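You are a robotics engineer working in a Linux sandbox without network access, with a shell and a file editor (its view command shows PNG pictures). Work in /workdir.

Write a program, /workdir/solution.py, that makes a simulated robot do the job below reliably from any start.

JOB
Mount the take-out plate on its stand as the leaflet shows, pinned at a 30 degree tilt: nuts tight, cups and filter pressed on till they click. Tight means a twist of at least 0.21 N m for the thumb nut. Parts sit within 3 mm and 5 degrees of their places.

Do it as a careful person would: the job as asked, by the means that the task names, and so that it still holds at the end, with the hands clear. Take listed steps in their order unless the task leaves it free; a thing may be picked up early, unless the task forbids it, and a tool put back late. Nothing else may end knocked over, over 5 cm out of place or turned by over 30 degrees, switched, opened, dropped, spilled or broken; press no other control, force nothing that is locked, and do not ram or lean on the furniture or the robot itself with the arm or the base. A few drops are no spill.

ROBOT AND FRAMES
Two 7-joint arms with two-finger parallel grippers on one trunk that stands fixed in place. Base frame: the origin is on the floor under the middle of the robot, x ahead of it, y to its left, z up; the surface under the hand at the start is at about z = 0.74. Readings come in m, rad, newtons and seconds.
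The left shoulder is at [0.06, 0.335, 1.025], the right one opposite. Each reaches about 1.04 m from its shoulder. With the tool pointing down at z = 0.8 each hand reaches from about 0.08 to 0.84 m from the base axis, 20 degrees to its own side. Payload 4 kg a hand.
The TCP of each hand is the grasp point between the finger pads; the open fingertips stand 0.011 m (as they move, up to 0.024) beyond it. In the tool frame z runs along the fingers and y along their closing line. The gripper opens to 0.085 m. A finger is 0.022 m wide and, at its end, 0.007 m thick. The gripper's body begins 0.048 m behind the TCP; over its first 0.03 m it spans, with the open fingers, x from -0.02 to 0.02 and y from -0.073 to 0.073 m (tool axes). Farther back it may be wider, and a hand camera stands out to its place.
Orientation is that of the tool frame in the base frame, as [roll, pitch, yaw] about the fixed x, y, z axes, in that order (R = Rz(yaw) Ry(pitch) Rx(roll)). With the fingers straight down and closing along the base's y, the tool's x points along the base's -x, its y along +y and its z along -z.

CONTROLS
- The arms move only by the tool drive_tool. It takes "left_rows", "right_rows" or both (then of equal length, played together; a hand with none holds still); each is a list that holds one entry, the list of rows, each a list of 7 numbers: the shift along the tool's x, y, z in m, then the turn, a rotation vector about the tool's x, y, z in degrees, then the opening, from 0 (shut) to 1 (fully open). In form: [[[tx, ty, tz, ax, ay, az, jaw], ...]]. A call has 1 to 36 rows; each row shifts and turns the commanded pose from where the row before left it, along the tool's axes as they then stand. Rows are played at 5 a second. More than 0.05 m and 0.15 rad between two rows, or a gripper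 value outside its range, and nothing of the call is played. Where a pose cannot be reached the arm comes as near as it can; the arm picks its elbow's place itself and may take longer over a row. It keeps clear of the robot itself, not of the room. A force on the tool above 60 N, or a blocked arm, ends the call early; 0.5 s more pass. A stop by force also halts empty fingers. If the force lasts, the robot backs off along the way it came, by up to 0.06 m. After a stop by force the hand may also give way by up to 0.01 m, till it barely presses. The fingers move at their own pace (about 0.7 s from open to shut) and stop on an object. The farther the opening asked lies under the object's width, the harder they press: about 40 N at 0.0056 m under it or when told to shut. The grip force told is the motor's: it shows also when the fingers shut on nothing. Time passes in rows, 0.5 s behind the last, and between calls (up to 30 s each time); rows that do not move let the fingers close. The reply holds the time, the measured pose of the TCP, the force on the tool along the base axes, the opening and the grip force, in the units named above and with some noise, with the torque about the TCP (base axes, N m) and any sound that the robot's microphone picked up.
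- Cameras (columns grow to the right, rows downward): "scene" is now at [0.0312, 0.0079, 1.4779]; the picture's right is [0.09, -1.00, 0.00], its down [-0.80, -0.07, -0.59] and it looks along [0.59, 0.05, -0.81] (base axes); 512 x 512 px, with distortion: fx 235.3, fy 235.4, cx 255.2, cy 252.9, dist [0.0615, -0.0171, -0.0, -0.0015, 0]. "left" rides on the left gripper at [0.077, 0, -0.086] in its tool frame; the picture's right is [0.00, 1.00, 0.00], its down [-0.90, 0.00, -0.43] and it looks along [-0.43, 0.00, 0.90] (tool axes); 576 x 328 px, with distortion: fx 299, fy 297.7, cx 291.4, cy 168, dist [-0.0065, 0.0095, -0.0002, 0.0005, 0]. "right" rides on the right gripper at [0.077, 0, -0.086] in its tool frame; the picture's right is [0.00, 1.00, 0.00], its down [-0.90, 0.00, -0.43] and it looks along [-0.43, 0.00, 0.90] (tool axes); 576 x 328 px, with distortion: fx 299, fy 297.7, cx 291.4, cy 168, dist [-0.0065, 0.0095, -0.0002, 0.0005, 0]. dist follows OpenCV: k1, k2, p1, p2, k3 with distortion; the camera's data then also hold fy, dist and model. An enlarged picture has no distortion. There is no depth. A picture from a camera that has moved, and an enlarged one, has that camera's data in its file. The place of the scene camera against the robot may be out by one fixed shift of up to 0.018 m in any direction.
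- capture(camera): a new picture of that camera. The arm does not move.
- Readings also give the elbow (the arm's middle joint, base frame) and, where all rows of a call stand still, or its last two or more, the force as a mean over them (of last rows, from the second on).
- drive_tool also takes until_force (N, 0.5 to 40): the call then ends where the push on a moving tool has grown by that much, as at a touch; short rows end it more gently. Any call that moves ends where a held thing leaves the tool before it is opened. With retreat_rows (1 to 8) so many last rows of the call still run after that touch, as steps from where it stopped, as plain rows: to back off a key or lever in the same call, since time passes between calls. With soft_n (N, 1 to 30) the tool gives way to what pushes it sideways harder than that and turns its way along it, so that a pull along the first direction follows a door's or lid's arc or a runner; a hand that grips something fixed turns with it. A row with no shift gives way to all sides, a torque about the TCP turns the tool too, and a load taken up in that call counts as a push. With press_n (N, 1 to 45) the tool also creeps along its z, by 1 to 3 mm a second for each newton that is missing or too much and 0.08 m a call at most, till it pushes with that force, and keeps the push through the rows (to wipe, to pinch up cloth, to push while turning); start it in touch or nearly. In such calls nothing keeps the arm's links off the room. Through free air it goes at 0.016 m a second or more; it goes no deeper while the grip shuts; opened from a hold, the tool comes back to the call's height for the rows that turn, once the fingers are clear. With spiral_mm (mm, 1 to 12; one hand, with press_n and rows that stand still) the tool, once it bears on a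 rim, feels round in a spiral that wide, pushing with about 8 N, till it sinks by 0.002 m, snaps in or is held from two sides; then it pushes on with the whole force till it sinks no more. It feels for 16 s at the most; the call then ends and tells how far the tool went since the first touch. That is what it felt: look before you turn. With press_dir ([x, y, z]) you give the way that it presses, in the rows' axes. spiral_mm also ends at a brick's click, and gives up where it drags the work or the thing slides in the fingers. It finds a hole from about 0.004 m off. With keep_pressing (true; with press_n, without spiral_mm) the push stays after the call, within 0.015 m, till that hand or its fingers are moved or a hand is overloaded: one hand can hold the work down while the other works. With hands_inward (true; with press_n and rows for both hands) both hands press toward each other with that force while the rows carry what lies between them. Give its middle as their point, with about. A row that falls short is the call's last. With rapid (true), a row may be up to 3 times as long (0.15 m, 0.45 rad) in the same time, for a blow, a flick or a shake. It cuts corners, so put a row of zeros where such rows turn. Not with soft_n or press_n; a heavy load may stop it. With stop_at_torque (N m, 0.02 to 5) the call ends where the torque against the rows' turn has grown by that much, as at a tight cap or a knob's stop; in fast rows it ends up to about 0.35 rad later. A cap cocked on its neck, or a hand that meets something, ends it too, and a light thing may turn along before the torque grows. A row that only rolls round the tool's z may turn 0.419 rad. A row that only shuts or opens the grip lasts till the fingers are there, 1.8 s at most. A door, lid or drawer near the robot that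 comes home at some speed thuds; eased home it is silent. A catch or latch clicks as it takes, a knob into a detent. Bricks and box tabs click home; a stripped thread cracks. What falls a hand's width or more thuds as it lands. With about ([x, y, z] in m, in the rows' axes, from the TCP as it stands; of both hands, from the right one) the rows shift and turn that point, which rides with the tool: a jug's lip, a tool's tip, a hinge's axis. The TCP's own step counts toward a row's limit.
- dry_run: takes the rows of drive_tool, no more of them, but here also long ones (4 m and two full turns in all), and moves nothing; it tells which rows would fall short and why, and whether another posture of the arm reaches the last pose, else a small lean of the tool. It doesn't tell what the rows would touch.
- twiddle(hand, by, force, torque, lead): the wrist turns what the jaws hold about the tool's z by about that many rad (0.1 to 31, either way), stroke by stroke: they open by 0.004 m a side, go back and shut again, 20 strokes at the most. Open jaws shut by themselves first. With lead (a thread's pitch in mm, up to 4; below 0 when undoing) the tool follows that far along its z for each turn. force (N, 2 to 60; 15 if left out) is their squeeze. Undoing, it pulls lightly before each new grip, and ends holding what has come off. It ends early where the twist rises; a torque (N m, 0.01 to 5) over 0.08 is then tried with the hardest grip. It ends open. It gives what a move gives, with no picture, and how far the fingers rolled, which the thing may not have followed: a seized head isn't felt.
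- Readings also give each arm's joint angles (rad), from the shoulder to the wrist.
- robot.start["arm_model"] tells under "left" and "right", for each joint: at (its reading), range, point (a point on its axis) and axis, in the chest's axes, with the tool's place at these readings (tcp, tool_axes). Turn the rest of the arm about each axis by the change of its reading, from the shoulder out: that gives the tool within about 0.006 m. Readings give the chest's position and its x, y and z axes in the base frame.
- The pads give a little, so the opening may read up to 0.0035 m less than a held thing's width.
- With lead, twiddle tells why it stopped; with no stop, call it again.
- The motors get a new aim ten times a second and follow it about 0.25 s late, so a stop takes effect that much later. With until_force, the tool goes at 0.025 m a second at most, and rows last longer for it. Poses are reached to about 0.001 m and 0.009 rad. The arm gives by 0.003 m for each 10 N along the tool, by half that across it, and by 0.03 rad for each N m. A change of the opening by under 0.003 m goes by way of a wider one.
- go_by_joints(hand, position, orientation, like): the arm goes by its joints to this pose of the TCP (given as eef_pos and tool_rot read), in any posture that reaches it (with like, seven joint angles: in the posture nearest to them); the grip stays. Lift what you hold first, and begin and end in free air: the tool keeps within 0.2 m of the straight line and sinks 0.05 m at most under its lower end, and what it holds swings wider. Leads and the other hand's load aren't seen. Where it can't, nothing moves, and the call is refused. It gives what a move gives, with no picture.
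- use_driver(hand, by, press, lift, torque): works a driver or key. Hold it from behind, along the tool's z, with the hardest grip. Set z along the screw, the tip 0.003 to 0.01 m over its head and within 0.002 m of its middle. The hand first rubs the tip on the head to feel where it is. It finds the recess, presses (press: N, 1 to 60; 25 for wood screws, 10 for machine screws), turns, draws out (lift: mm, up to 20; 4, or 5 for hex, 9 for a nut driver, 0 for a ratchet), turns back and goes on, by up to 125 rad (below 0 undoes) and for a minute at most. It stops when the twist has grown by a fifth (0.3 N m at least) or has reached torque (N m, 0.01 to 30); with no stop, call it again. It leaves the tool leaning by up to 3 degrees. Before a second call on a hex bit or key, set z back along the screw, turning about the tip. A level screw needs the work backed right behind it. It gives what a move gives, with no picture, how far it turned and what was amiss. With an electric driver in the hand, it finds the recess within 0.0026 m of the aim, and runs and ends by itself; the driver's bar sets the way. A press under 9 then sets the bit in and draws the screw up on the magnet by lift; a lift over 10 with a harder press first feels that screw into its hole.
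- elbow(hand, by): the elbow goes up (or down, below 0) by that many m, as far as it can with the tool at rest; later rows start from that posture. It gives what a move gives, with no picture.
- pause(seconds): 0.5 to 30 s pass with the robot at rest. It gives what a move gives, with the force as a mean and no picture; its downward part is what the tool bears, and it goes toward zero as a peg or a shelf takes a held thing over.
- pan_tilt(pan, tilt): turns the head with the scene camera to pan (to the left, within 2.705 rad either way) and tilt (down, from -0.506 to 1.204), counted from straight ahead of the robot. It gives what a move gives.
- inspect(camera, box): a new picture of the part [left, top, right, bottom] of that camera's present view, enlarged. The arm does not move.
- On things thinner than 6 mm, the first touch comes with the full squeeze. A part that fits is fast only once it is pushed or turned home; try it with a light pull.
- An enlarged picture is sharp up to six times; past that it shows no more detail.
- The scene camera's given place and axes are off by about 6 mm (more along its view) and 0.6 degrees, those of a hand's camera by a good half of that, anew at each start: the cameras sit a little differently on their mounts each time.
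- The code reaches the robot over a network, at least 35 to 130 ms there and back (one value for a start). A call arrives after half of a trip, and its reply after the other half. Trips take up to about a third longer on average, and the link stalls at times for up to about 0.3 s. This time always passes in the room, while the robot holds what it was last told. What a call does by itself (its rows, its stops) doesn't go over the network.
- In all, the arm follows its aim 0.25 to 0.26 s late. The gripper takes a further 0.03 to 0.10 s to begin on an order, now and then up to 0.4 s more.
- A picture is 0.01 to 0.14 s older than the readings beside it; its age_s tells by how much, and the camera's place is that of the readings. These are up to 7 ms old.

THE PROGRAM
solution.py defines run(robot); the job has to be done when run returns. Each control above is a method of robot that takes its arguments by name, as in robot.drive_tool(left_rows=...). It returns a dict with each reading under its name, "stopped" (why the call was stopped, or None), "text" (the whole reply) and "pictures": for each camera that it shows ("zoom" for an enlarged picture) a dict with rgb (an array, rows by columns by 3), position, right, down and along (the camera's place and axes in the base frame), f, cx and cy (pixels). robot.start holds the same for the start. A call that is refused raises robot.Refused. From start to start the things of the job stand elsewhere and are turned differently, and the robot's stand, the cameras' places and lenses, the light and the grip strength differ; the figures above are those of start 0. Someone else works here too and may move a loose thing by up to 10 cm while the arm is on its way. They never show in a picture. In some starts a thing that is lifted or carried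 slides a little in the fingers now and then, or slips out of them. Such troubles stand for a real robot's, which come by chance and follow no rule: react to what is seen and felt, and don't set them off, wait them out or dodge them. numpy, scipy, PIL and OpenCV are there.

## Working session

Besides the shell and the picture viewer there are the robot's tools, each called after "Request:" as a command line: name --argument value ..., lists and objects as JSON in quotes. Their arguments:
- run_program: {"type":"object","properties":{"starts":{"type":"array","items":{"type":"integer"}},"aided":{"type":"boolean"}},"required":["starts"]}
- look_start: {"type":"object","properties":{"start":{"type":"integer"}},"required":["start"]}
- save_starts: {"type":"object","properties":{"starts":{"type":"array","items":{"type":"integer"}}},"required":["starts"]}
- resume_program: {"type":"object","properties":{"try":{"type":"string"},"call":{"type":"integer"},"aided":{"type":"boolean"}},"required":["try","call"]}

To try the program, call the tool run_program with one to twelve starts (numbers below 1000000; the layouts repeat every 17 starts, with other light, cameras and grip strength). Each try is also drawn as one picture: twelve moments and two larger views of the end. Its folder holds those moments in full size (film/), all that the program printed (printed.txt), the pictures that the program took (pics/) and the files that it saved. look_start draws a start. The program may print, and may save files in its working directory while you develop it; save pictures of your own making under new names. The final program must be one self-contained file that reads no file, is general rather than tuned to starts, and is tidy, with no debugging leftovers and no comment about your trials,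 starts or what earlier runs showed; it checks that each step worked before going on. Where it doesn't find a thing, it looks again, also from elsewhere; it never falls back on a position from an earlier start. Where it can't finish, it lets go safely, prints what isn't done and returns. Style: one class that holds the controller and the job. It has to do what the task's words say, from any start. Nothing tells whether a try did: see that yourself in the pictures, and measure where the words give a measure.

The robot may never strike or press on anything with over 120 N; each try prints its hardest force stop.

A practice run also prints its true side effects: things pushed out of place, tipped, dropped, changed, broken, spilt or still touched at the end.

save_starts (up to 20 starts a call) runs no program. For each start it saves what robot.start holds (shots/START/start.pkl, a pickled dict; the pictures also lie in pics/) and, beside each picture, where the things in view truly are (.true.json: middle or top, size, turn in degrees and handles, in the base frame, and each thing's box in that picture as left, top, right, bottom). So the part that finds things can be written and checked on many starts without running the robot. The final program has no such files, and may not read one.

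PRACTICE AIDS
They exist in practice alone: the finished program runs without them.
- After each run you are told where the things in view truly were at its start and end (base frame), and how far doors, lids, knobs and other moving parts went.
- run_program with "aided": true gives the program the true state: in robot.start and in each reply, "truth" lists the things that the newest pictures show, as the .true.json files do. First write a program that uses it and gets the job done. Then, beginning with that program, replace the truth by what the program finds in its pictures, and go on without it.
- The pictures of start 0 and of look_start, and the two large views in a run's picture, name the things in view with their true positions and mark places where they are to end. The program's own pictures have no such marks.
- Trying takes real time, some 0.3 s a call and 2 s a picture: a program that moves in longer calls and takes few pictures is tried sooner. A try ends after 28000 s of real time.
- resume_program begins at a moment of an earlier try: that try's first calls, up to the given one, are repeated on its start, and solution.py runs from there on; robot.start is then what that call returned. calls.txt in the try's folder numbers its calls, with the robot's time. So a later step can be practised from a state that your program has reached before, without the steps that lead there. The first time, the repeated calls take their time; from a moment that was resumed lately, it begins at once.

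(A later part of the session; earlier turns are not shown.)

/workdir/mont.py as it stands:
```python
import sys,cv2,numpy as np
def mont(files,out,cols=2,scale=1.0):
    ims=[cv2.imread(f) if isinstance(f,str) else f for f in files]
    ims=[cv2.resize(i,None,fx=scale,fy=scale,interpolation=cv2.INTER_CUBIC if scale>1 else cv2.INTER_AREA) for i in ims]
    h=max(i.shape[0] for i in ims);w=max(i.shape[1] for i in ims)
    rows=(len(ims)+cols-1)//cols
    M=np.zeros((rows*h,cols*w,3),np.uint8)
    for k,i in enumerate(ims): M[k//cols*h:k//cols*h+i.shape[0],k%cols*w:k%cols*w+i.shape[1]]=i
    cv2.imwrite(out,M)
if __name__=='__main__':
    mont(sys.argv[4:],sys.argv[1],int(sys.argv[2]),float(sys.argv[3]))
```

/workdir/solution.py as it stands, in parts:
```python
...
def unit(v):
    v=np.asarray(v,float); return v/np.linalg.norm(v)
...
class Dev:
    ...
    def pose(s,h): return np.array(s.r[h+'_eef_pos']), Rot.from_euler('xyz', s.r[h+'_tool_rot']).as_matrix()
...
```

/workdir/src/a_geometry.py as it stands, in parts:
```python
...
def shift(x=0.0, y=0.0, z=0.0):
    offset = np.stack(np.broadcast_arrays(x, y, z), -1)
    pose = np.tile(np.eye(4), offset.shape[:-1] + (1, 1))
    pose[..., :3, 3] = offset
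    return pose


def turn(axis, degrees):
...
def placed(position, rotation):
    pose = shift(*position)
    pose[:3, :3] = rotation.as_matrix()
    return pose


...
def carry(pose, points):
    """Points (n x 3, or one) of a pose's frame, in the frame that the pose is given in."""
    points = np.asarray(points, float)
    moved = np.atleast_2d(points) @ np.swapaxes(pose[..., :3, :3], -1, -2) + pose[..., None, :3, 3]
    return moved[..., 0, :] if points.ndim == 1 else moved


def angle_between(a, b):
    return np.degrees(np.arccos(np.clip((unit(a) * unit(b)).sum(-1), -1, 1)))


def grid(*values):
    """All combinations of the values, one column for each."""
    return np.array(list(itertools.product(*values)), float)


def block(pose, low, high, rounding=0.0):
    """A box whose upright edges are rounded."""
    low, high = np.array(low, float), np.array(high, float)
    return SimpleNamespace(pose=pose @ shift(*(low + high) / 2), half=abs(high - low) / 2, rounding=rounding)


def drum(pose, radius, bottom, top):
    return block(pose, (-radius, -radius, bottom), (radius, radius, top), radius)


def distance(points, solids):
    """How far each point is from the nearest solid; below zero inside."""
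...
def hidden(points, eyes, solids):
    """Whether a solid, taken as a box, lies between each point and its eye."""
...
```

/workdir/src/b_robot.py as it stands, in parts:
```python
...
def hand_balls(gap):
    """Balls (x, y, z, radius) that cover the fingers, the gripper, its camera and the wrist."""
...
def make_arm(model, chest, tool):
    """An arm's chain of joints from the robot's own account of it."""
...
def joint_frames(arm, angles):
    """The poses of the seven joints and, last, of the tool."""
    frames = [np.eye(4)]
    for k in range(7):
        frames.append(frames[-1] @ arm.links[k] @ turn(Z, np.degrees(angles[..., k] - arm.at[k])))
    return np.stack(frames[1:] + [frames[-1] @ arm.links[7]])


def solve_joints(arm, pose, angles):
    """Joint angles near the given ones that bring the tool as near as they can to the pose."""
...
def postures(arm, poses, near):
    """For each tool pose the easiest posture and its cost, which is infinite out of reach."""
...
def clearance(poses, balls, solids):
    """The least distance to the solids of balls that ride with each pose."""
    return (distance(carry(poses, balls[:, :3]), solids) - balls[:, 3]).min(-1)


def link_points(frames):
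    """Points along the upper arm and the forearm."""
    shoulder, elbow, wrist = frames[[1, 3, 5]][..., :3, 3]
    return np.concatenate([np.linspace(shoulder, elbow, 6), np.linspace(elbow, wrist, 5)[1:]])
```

```bash
cd /workdir && cat > src/c_things.py <<'EOF'
# ---------------------------------------------------------------- the things of the job

TABLE = 740.0
TILT = 30.0
PIVOT = shift(z=95)
GREEN_BOXES = [((-80, -170, 0), (60, 170, 12)), ((-75, -156.5, 12), (35, -140.5, 115)),
               ((-34.5, 141, 12), (34.5, 156, 113.5))]
CRADLE_BOXES = [((-26, -138, -14), (26, 138, 0)), ((-20, 126, 0), (20, 138, 17.5)),
                ((-20, -138, 0), (20, -126, 17.5)), ((-68, -168, -8), (14, -158.4, 16))]
KNOB = shift(30, 165, 89)


def cradle_on(stand, tilt):
    """The middle of the cradle's top face."""
    return stand @ PIVOT @ turn(Y, -tilt) @ shift(z=-4)


def stand_solids(stand, tilt):
    """The stand with its cradle and studs; the lever comes last."""
    cradle = cradle_on(stand, tilt)
    return ([block(stand, *box) for box in GREEN_BOXES] + [block(cradle, *box) for box in CRADLE_BOXES]
            + [drum(cradle @ shift(y=y), 4, 0, 22) for y in (-42, 42)]
            + [drum(stand @ shift(x, y), 8, 12, 20) for x in (-62, 38) for y in (-108, 108)]
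            + [drum(cradle @ shift(0, 165, -4) @ turn(Y, 20), 12.5, -12, 112)])


EOF
cat > src/e_motion.py <<'EOF'
# ---------------------------------------------------------------- the controller and the job

class Job:
    """One arm works at a time, while the other waits to its side."""

    def __init__(self, robot):
        self.robot, self.state = robot, robot.start
        chest = placed(1000 * np.array(self.state["chest position"]),
                       Rotation.from_matrix(np.transpose(self.state["chest axes"])))
        self.arms = {hand: make_arm(self.state["arm_model"][hand], chest, self.tool(hand)) for hand in HANDS}
        self.mounts = dict.fromkeys(HANDS, CAMERA_MOUNT)
        self.hand, self.aim, self.opening, self.held = HANDS[0], self.tool(HANDS[0]), FULL_GAP, None
        self.stand, self.tilt, self.leaflet = None, 0.0, None
        self.loose, self.fitted, self.trays = [], [], []

    # ------------------------------------------------------------ readings and plain moves

    def tool(self, hand=None):
        hand = hand or self.hand
        return placed(1000 * np.array(self.state[hand + "_eef_pos"]),
                      Rotation.from_euler("xyz", self.state[hand + "_tool_rot"]))

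    def angles(self, hand=None):
        return np.array(self.state[(hand or self.hand) + "_joint angles"])

    def gap(self, hand=None):
        return 1000 * self.state[(hand or self.hand) + "_finger_gap"]

    def command(self, control, **arguments):
        """Calls a control that moves the robot, and tells why it stopped, if it did."""
        try:
            self.state = getattr(self.robot, control)(**arguments)
        except self.robot.Refused as refusal:
            raise RuntimeError(f"the robot refused a move ({refusal})") from refusal
        return self.state["stopped"]

    def drive(self, steps, **options):
        rows = [[*map(float, step[:3] / 1000), *map(float, np.degrees(step[3:])), float(self.opening / FULL_GAP)]
                for step in steps]
        return self.command("drive_tool", **{self.hand + "_rows": [rows]}, **options)

    def open_to(self, gap):
        self.opening = min(gap, FULL_GAP)
        self.drive(np.zeros((1, 6)))

    def go(self, pose, angles=None):
        """One move by the joints; without angles, in the posture that the arm has."""
        if angles is None:
            angles = solve_joints(self.arms[self.hand], pose, self.angles())
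        yaw = np.arctan2(pose[Y, X], pose[X, X])
        rest = turn(Z, -np.degrees(yaw)) @ pose
        orientation = [np.arctan2(-rest[Y, Z], rest[Y, Y]), np.arctan2(-rest[Z, X], rest[X, X]), yaw]
        stopped = self.command("go_by_joints", hand=self.hand, position=(pose[:3, 3] / 1000).tolist(),
                               orientation=[float(a) for a in orientation], like=angles.tolist())
        self.aim = pose
        if stopped or norm(self.tool()[:3, 3] - pose[:3, 3]) > 10:
            raise RuntimeError(f"the arm did not arrive ({stopped})")

    # ------------------------------------------------------------ moves through the room

    def solids(self, floor=0.0, but=None):
        """Everything known in the room, with the table raised by floor."""
        solids = [HEAD_POLE, block(np.eye(4), (-3000, -3000, 0), (3000, 3000, TABLE + floor))]
        if self.stand is not None:
            solids += [block(self.stand, (420, -2000, 0), (900, 2000, 2000))] + stand_solids(self.stand, self.tilt)
        if self.leaflet is not None:
            solids.append(self.leaflet)
        return solids

    def room_along(self, hand, first, last, solids):
        """The least clearance of the arm and its load on the straight way between two postures."""
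        frames = joint_frames(self.arms[hand], np.linspace(first, last, int(abs(last - first).max() / 0.02) + 2))
        balls = hand_balls(self.gap(hand))
        other = HANDS[hand == HANDS[0]]
        waiting = joint_frames(self.arms[other], self.angles(other))
        solids = solids + [drum(shift(*p), 55, -55, 55) for p in link_points(waiting)] + [drum(waiting[7], 100, -310, 25)]
        return min(clearance(frames[7], balls, solids).min(), distance(link_points(frames), solids).min() - 65)

    def route(self, goal):
        """Postures that lead to the goal clear of everything known."""
        arm, start, solids = self.arms[self.hand], self.angles(), self.solids(floor=40)
        nodes = [start, goal]
        for angles in (start, goal, (start + goal) / 2):
            tool = joint_frames(arm, angles)[7]
            inward = unit((arm.shoulder - tool[:3, 3]) * (1, 1, 0))
            for away in (70 * UP, -70 * tool[:3, Z], 160 * UP + 40 * inward, 260 * UP + 140 * inward):
                nodes.append(solve_joints(arm, shift(*away) @ tool, angles))
        room = [self.room_along(self.hand, node, node, solids) for node in nodes]
        queue, reached = [(0.0, True, [0])], set()
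        while queue:
            cost, checked, way = heapq.heappop(queue)
            here = way[-1]
            if here in reached:
                continue
            if not checked:
                least = self.room_along(self.hand, nodes[way[-2]], nodes[here], solids)
                if least > min(12, room[way[-2]] - 2, room[here] - 2):
                    tight = max(0, 15 - least) / 4 * norm(nodes[here] - nodes[way[-2]])
                    heapq.heappush(queue, (cost + tight, True, way))
            elif here == 1:
                return [nodes[k] for k in way[1:]]
            else:
                reached.add(here)
                for k, node in enumerate(nodes):
                    if k == 1 or room[k] > 4:
                        heapq.heappush(queue, (cost + 0.5 + norm(node - nodes[here]), False, way + [k]))
        raise RuntimeError("there is no clear way for the arm")

    def travel(self, pose, angles):
        """Goes to a pose in legs so short that the robot keeps to the way that was checked."""
        arm, legs = self.arms[self.hand], self.route(angles)
        while legs:
            tools = joint_frames(arm, np.linspace(self.angles(), legs[0], 15))[7]
            path = tools[:, :3, 3]
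            if (norm(path - np.linspace(path[0], path[-1], 15), axis=1).max() > 150
                    or path[:, Z].min() < path[[0, -1], Z].min() - 30):
                legs.insert(0, (self.angles() + legs[0]) / 2)
            else:
                self.go(tools[-1] if len(legs) > 1 else pose, legs.pop(0))

    def park(self):
        arm = self.arms[self.hand]
        side = np.sign(arm.shoulder[Y])
        poses = shift(*arm.shoulder + (110, 290 * side, 125)) @ turn(Z, np.arange(0, 360, 30)) @ turn(Y, 180)
        angles, cost = postures(arm, poses, self.angles())
        if norm(self.tool()[:3, 3] - poses[0, :3, 3]) > 20:
            self.travel(poses[cost.argmin()], angles[cost.argmin()])

    def use(self, hand):
        if hand != self.hand:
            self.park()
            self.hand, self.aim, self.opening = hand, self.tool(hand), min(self.gap(hand), FULL_GAP)

    def viewpoint(self, hand, target, reach, slope, unlike=()):
        """The cost, tool pose and posture of the best view of a point, other than the given ones."""
        azimuth, slopes, roll = grid(range(0, 360, 30), (10, 25, 38, 50, 62), range(0, 360, 30)).T
        cameras = shift(*target) @ turn(Z, azimuth) @ turn(Y, 180 - slopes) @ turn(Z, roll) @ shift(z=-reach)
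        tools = cameras @ inv(self.mounts[hand])
        angles, cost = postures(self.arms[hand], tools, self.angles(hand))
        cost += abs(slopes - slope) / 25 + angle_between(tools[:, :3, Z], -UP) / 120 + 0.8 * (hand != self.hand)
        cost += 6 * hidden(target + 14 * grid((-1, 1), (-1, 1), (0,))[:, None], cameras[:, :3, 3], self.solids()).mean(0)
        for other in unlike:
            cost += np.maximum(0, 45 - angle_between(cameras[:, :3, Z], other[:3, Z])) / 12
            cost += np.maximum(0, 70 - angle_between(cameras[:, :3, X], other[:3, X])) / 70
        cost[clearance(tools, hand_balls(self.gap(hand)), self.solids(floor=40)) < 20] = np.inf
        best = cost.argmin()
        return cost[best], tools[best], angles[best]

EOF
cat > gather.py <<'EOF'

import pickle, time
class Gather(Job):
    def __init__(s,robot):
        super().__init__(robot); s.shots=[]; s.log=open('log.txt','w'); s.things={}; s.note(robot.start)
    def note(s,r):
        for t in r.get('truth') or []: s.things[(t['name'],tuple(np.round(t['centre'],2)))]=t
    def command(s,c,**a):
        t=s.state['time']; r=super().command(c,**a)
        print(c,s.hand,s.state['time'],round(s.state['time']-t,1),np.round(s.angles()-a['like'],2) if 'like' in a else '',np.round(s.angles(),2),r,file=s.log,flush=True); return r
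    def snap(s,name,cam=None,box=None,**kw):
        cam=cam or s.hand
        r=s.robot.capture(camera=cam) if box is None else s.robot.inspect(camera=cam,box=box)
        pic=dict(r['pictures'][cam if box is None else 'zoom']); s.note(r)
        s.shots.append(dict(pic=pic,name=name,cam=cam,state={k:v for k,v in s.state.items() if k!='pictures'},truth=r.get('truth'),**kw))
    def look(s,target,reach,slope,unlike=(),hands=HANDS):
        o={h:s.viewpoint(h,target,reach,slope,unlike) for h in hands}; h=min(o,key=lambda h:o[h][0])
        print('look',np.round(target),{k:round(v[0],1) for k,v in o.items()},file=s.log)
        if not np.isfinite(o[h][0]): return None
        s.use(h); s.travel(*o[h][1:]); return s.tool()@CAMERA_MOUNT
    def run(s):
        s.park(); s.use('right'); s.park()
        pan=s.state['head pan, tilt'][0]; s.command('pan_tilt',pan=pan,tilt=0.8); s.snap('scene','scene'); s.snap('scenezoom','scene',[146,146,366,366])
        c=[t for t in s.things.values() if t['name']=='tilt cradle'][0]
        s.stand=shift(c['pivot'][0]*1e3,c['pivot'][1]*1e3,740)@turn(Z,np.degrees(np.arctan2(c['axis'][0],-c['axis'][1])))
        s.leaflet=block(s.stand,(150,-300,0),(420,300,270))
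        for t in s.things.values():
            if t['name']=='leaflet': s.leaflet=block(shift(*np.array(t['centre'])*1e3)@turn(Z,t['yaw']),(-210,-97,-133),(210,97,133))
        for h,side in (('right',-1),('left',1)):
            seen=[]
            for k in range(4):
                T=s.look(carry(s.stand,(-10,0,118)),250,38,seen,[h])
                if T is not None: seen.append(T); s.snap('calib')
            for p in ((-80,350*side,5),(130,350*side,5),(-130*side,0,5)):
                if s.look(carry(s.stand,p),360,10) is not None: s.snap('survey')
            n={}
            for t in sorted(s.things.values(),key=lambda t:-(t.get('tilt') or 0)):
                p=np.array(t['centre'])*1e3; kind=t['name'].split()[-1]
                if kind not in (('cup','plate') if side>0 else ('nut','dowel','pin','filter')) or n.get(kind,0)>=4: continue
                n[kind]=n.get(kind,0)+1; seen=[]
                for k in range(2):
                    T=s.look(p,260 if kind=='plate' else 215,30,seen)
                    if T is None: continue
                    seen.append(T); s.snap('look',thing=t,k=k)
                    if kind!='plate': s.snap('zoom',box=[196,114,388,223],thing=t,k=k)
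        s.park()
def run(robot):
    g=Gather(robot)
    try: g.run()
    finally: pickle.dump(dict(shots=g.shots,stand=g.stand,things=list(g.things.values()),start={k:v for k,v in robot.start.items()}),open('shots.pkl','wb'))
EOF
cat src/a_*.py src/b_*.py src/c_*.py src/e_*.py gather.py > solution.py; python -c "import solution"; df -h . | tail -1
```

```text
/dev/vda        252G  1.5G   80G   2% /
```

Request:
run_program --starts '[11,14]' --aided true

```text
start 11: the program ran to its end; ended at 208 s after 107 calls; force stops 0; side effects: none; picture: runs/010_start11/film.png
truly, at the start (base frame, m): take-out plate middle [0.495, 0.302, 0.763], turned -83.0 degrees; locating dowel middle [0.458, -0.087, 0.757], turned 164.0 degrees; locating dowel middle [0.583, -0.413, 0.757], turned 42.0 degrees; index pin middle [0.457, -0.185, 0.75], turned 148.0 degrees; bellows cup middle [0.577, 0.491, 0.753], turned -74.0 degrees; bellows cup middle [0.639, 0.466, 0.753], turned -41.0 degrees; bellows cup middle [0.555, 0.329, 0.753], turned 19.0 degrees; bellows cup middle [0.78, 0.326, 0.75], turned 59.0 degrees; bellows cup middle [0.633, 0.27, 0.763], turned -139.0 degrees; bellows cup middle [0.727, 0.159, 0.753], turned -4.0 degrees; thumb nut middle [0.535, -0.284, 0.748], turned -52.0 degrees; thumb nut middle [0.756, -0.41, 0.748], turned 40.0 degrees; vacuum filter middle [0.438, -0.313, 0.754], turned 79.0 degrees; tilt cradle middle [0.6, 0.002, 0.833], turned to -0.0 degrees (shut 0.0, open 60.0); plate rest middle [0.484, 0.325, 0.746], turned -72.0 degrees; cup board middle [0.655, 0.32, 0.749], turned -90.0 degrees
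truly, at the end (base frame, m): take-out plate middle [0.495, 0.302, 0.763], turned -83.0 degrees; locating dowel middle [0.458, -0.087, 0.757], turned 164.0 degrees; locating dowel middle [0.583, -0.413, 0.757], turned 42.0 degrees; index pin middle [0.457, -0.185, 0.75], turned 148.0 degrees; bellows cup middle [0.577, 0.491, 0.753], turned -74.0 degrees; bellows cup middle [0.639, 0.466, 0.753], turned -41.0 degrees; bellows cup middle [0.555, 0.329, 0.753], turned 19.0 degrees; bellows cup middle [0.78, 0.326, 0.75], turned 59.0 degrees; bellows cup middle [0.633, 0.27, 0.763], turned -139.0 degrees; bellows cup middle [0.727, 0.159, 0.753], turned -4.0 degrees; thumb nut middle [0.535, -0.284, 0.748], turned -52.0 degrees; thumb nut middle [0.756, -0.41, 0.748], turned 40.0 degrees; vacuum filter middle [0.438, -0.313, 0.754], turned 79.0 degrees
truly, parts that move: tilt cradle turns from 0 (shut) to 60 (open) degrees: -0 at the start, -0 to -0 on the way, -0 at the end

start 14: the program ran to its end; ended at 223 s after 114 calls; force stops 0; side effects: none; picture: runs/010_start14/film.png
truly, at the start (base frame, m): take-out plate middle [0.231, 0.601, 0.763], turned -39.0 degrees; locating dowel middle [0.455, 0.363, 0.757], turned -155.0 degrees; bellows cup middle [0.339, 0.621, 0.753], turned 140.0 degrees; bellows cup middle [0.436, 0.828, 0.753], turned -27.0 degrees; bellows cup middle [0.572, 0.576, 0.753], turned -145.0 degrees; bellows cup middle [0.506, 0.653, 0.753], turned 51.0 degrees; thumb nut middle [0.798, 0.102, 0.748], turned 163.0 degrees; thumb nut middle [1.003, 0.203, 0.748], turned 21.0 degrees; vacuum filter middle [0.905, 0.093, 0.754], turned -69.0 degrees; tilt cradle middle [0.565, 0.426, 0.833], turned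 to -0.0 degrees (shut 0.0, open 60.0); leaflet middle [0.696, 0.697, 0.873], turned -36.0 degrees; cup board middle [0.378, 0.689, 0.749], turned -45.0 degrees
truly, at the end (base frame, m): take-out plate middle [0.231, 0.601, 0.763], turned -39.0 degrees; bellows cup middle [0.249, 0.747, 0.753], turned 56.0 degrees; bellows cup middle [0.319, 0.831, 0.753], turned 124.0 degrees; bellows cup middle [0.339, 0.621, 0.753], turned 140.0 degrees; bellows cup middle [0.436, 0.828, 0.753], turned -27.0 degrees; bellows cup middle [0.572, 0.576, 0.753], turned -145.0 degrees; bellows cup middle [0.506, 0.653, 0.753], turned 51.0 degrees; thumb nut middle [0.798, 0.102, 0.748], turned 163.0 degrees; thumb nut middle [1.003, 0.203, 0.748], turned 21.0 degrees; vacuum filter middle [0.905, 0.093, 0.754], turned -69.0 degrees
truly, parts that move: tilt cradle turns from 0 (shut) to 60 (open) degrees: -0 at the start, -0 to -0 on the way, -0 at the end
```

```bash
cd /workdir; head -36 runs/010_start14/log.txt; cat > gv.py <<'EOF'
import pickle,sys,cv2,glob,numpy as np
from mont import mont
def load(run): return pickle.load(open(sorted(glob.glob(f'runs/*{run}/shots.pkl'))[-1],'rb'))
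if __name__=='__main__':
    S=load(sys.argv[1])['shots']; cols=int(sys.argv[2]); sc=float(sys.argv[3]); ims=[]
    for k,s in enumerate(S):
        if s['name'] in sys.argv[4:] or str(k) in sys.argv[4:]:
            im=np.ascontiguousarray(s['pic']['rgb'][...,::-1]); cv2.putText(im,f"{k} {s['name']}",(3,14),0,0.5,(0,255,255),1); ims.append(im)
    mont(ims,'v/a.png',cols,sc)
EOF
python gv.py start14 3 0.9 calib survey
```

```text
go_by_joints left 3.6 3.6 [ 0.11 -0.    0.12  0.   -0.   -0.    0.  ] [-1.09 -0.01  0.12  1.54 -0.    1.61 -2.45] None
go_by_joints right 7.0 3.4 [ 0.02 -0.    0.02  0.   -0.    0.    0.01] [-0.17  0.18  0.03  1.39 -0.    1.57  2.29] None
go_by_joints right 10.3 3.3 [ 0.24 -0.01  0.25  0.01  0.   -0.    0.01] [-0.96 -0.02  0.25  1.54  0.    1.61  2.26] None
pan_tilt right 11.6 1.3  [-0.96 -0.02  0.24  1.54  0.    1.61  2.26] None
look [559. 417. 858.] {'right': np.float64(0.6)}
go_by_joints right 15.1 3.5 [-0.01  0.   -0.02 -0.    0.01 -0.   -0.01] [-0.04  0.48  0.1   1.1  -0.11  1.3   2.08] None
go_by_joints right 18.3 3.2 [-0.01 -0.   -0.03  0.    0.04 -0.01 -0.01] [ 0.91  0.98 -0.03  0.66 -0.2   0.98  1.9 ] None
look [559. 417. 858.] {'right': np.float64(0.7)}
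go_by_joints right 24.8 6.5 [-0.01  0.   -0.02 -0.    0.02 -0.   -0.01] [ 0.73  0.98 -0.02  0.82 -0.65  0.81 -0.04] None
look [559. 417. 858.] {'right': np.float64(2.6)}
go_by_joints right 30.3 5.5 [ 0.   -0.    0.01  0.   -0.02  0.    0.02] [ 0.82  0.86  0.01  1.1  -0.54  0.57 -1.61] None
look [559. 417. 858.] {'right': np.float64(3.0)}
go_by_joints right 33.7 3.4 [ 0.01 -0.    0.03  0.   -0.04 -0.    0.02] [ 1.07  0.9   0.04  1.08  0.24  0.64 -1.2 ] None
go_by_joints right 36.9 3.2 [ 0.   -0.    0.01 -0.   -0.02 -0.01  0.02] [ 1.29  0.95  0.01  1.04  1.09  0.71 -0.81] None
look [757. 120. 745.] {'left': np.float64(1.3), 'right': np.float64(0.4)}
go_by_joints right 40.7 3.8 [-0.01 -0.   -0.02  0.01  0.02 -0.   -0.01] [ 0.58  0.89 -0.02  0.76  0.15  1.03 -0.68] None
look [905. 268. 745.] {'left': np.float64(1.4), 'right': np.float64(1.1)}
go_by_joints right 43.4 2.7 [-0.    0.   -0.   -0.01 -0.    0.01  0.  ] [ 0.66  1.04 -0.    0.8   0.26  0.44 -0.33] None
look [658. 516. 745.] {'left': np.float64(1.2), 'right': np.float64(1.1)}
go_by_joints right 46.1 2.7 [-0.01  0.   -0.03  0.    0.03  0.   -0.01] [ 1.05  1.1  -0.03  0.65  0.37  0.6  -0.18] None
look [717. 301. 750.] {'left': np.float64(1.5), 'right': np.float64(0.8)}
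go_by_joints right 49.5 3.4 [ 0.01 -0.    0.03  0.   -0.03  0.    0.01] [ 0.89  0.92 -0.01  0.62  0.11  0.92 -0.72] None
go_by_joints right 52.0 2.5 [ 0.    0.    0.01 -0.01 -0.01  0.01  0.01] [ 0.73  1.17  0.01  0.67 -0.07  0.74 -1.34] None
look [717. 301. 750.] {'left': np.float64(1.7), 'right': np.float64(2.6)}
go_by_joints right 55.5 3.5 [-0.01  0.   -0.01 -0.    0.01  0.    0.  ] [-0.25  0.58 -0.01  1.1  -0.03  1.18 -1.37] None
go_by_joints right 58.6 3.1 [ 0.13 -0.    0.13  0.01  0.   -0.    0.  ] [-1.08 -0.01  0.13  1.54  0.    1.61 -1.41] None
go_by_joints left 63.2 4.6 [-0.    0.   -0.01 -0.01  0.01  0.   -0.01] [-0.61  0.47  0.05  1.02 -0.11  1.62 -1.18] None
go_by_joints left 67.7 4.5 [-0.01  0.   -0.03 -0.    0.02 -0.01 -0.01] [-0.1   0.98 -0.03  0.92 -0.21  1.19  0.11] None
look [455. 363. 757.] {'left': np.float64(0.4), 'right': np.float64(1.6)}
go_by_joints left 69.7 2.0 [ 0.01 -0.    0.03  0.01 -0.02 -0.    0.01] [-0.09  0.64  0.02  1.33 -0.12  1.14  0.1 ] None
go_by_joints left 72.2 2.5 [ 0.01  0.    0.02 -0.   -0.01  0.    0.01] [-0.07  0.47  0.02  1.9  -0.01  0.76  0.09] None
look [455. 363. 757.] {'left': np.float64(0.6), 'right': np.float64(1.7)}
go_by_joints left 80.6 8.4 [ 0.02 -0.    0.03  0.   -0.02 -0.    0.03] [-0.08  0.43  0.03  1.98 -0.02  0.74 -2.5 ] None
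look [798. 102. 748.] {'left': np.float64(0.6), 'right': np.float64(1.5)}
go_by_joints left 83.6 3.0 [-0.02  0.   -0.04 -0.01  0.03  0.01 -0.02] [ 0.12  0.7  -0.03  1.19  0.09  1.17 -2.27] None
go_by_joints left 86.1 2.5 [-0.    0.    0.01 -0.01 -0.02  0.01  0.01] [ 0.35  1.14  0.01  0.56  0.13  1.26 -2.  ] None
```

View /workdir/v/a.png

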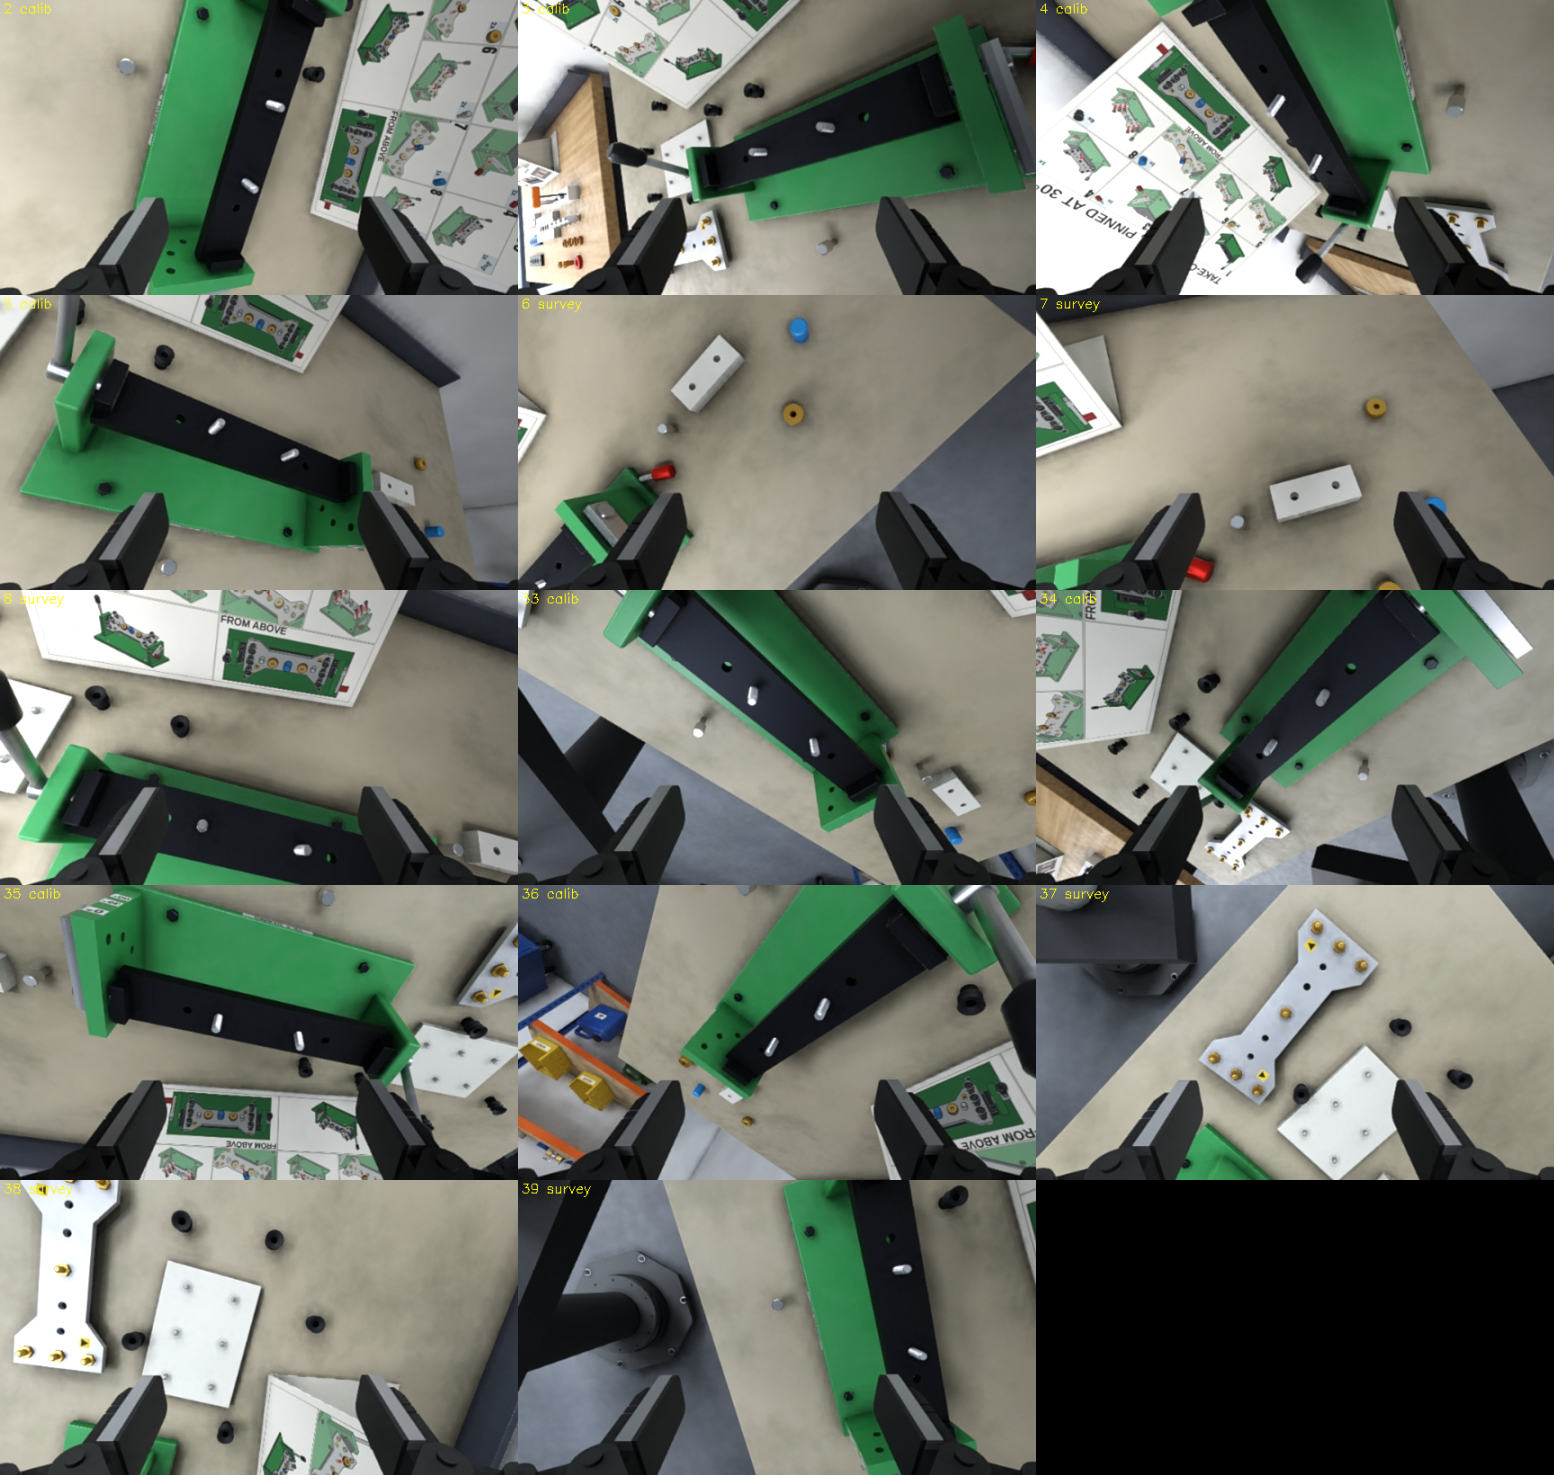

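```bash
cd /workdir && sed -i 's/(110, 290 \* side, 125)/(130, 340 * side, 115)/' src/e_motion.py && sed -i 's/(-10,0,118)),250,38/(-10,0,118)),310,38/' gather.py && python - <<'EOF'
s=open('gather.py').read()
s=s.replace("        c=[t for t in s.things.values() if t['name']=='tilt cradle'][0]\n","        c=[t for t in s.things.values() if t['name']=='tilt cradle'][0]\n")
open('gather.py','w').write(s)
EOF
cat src/a_*.py src/b_*.py src/c_*.py src/e_*.py gather.py > solution.py
```

```text
(no output)
```

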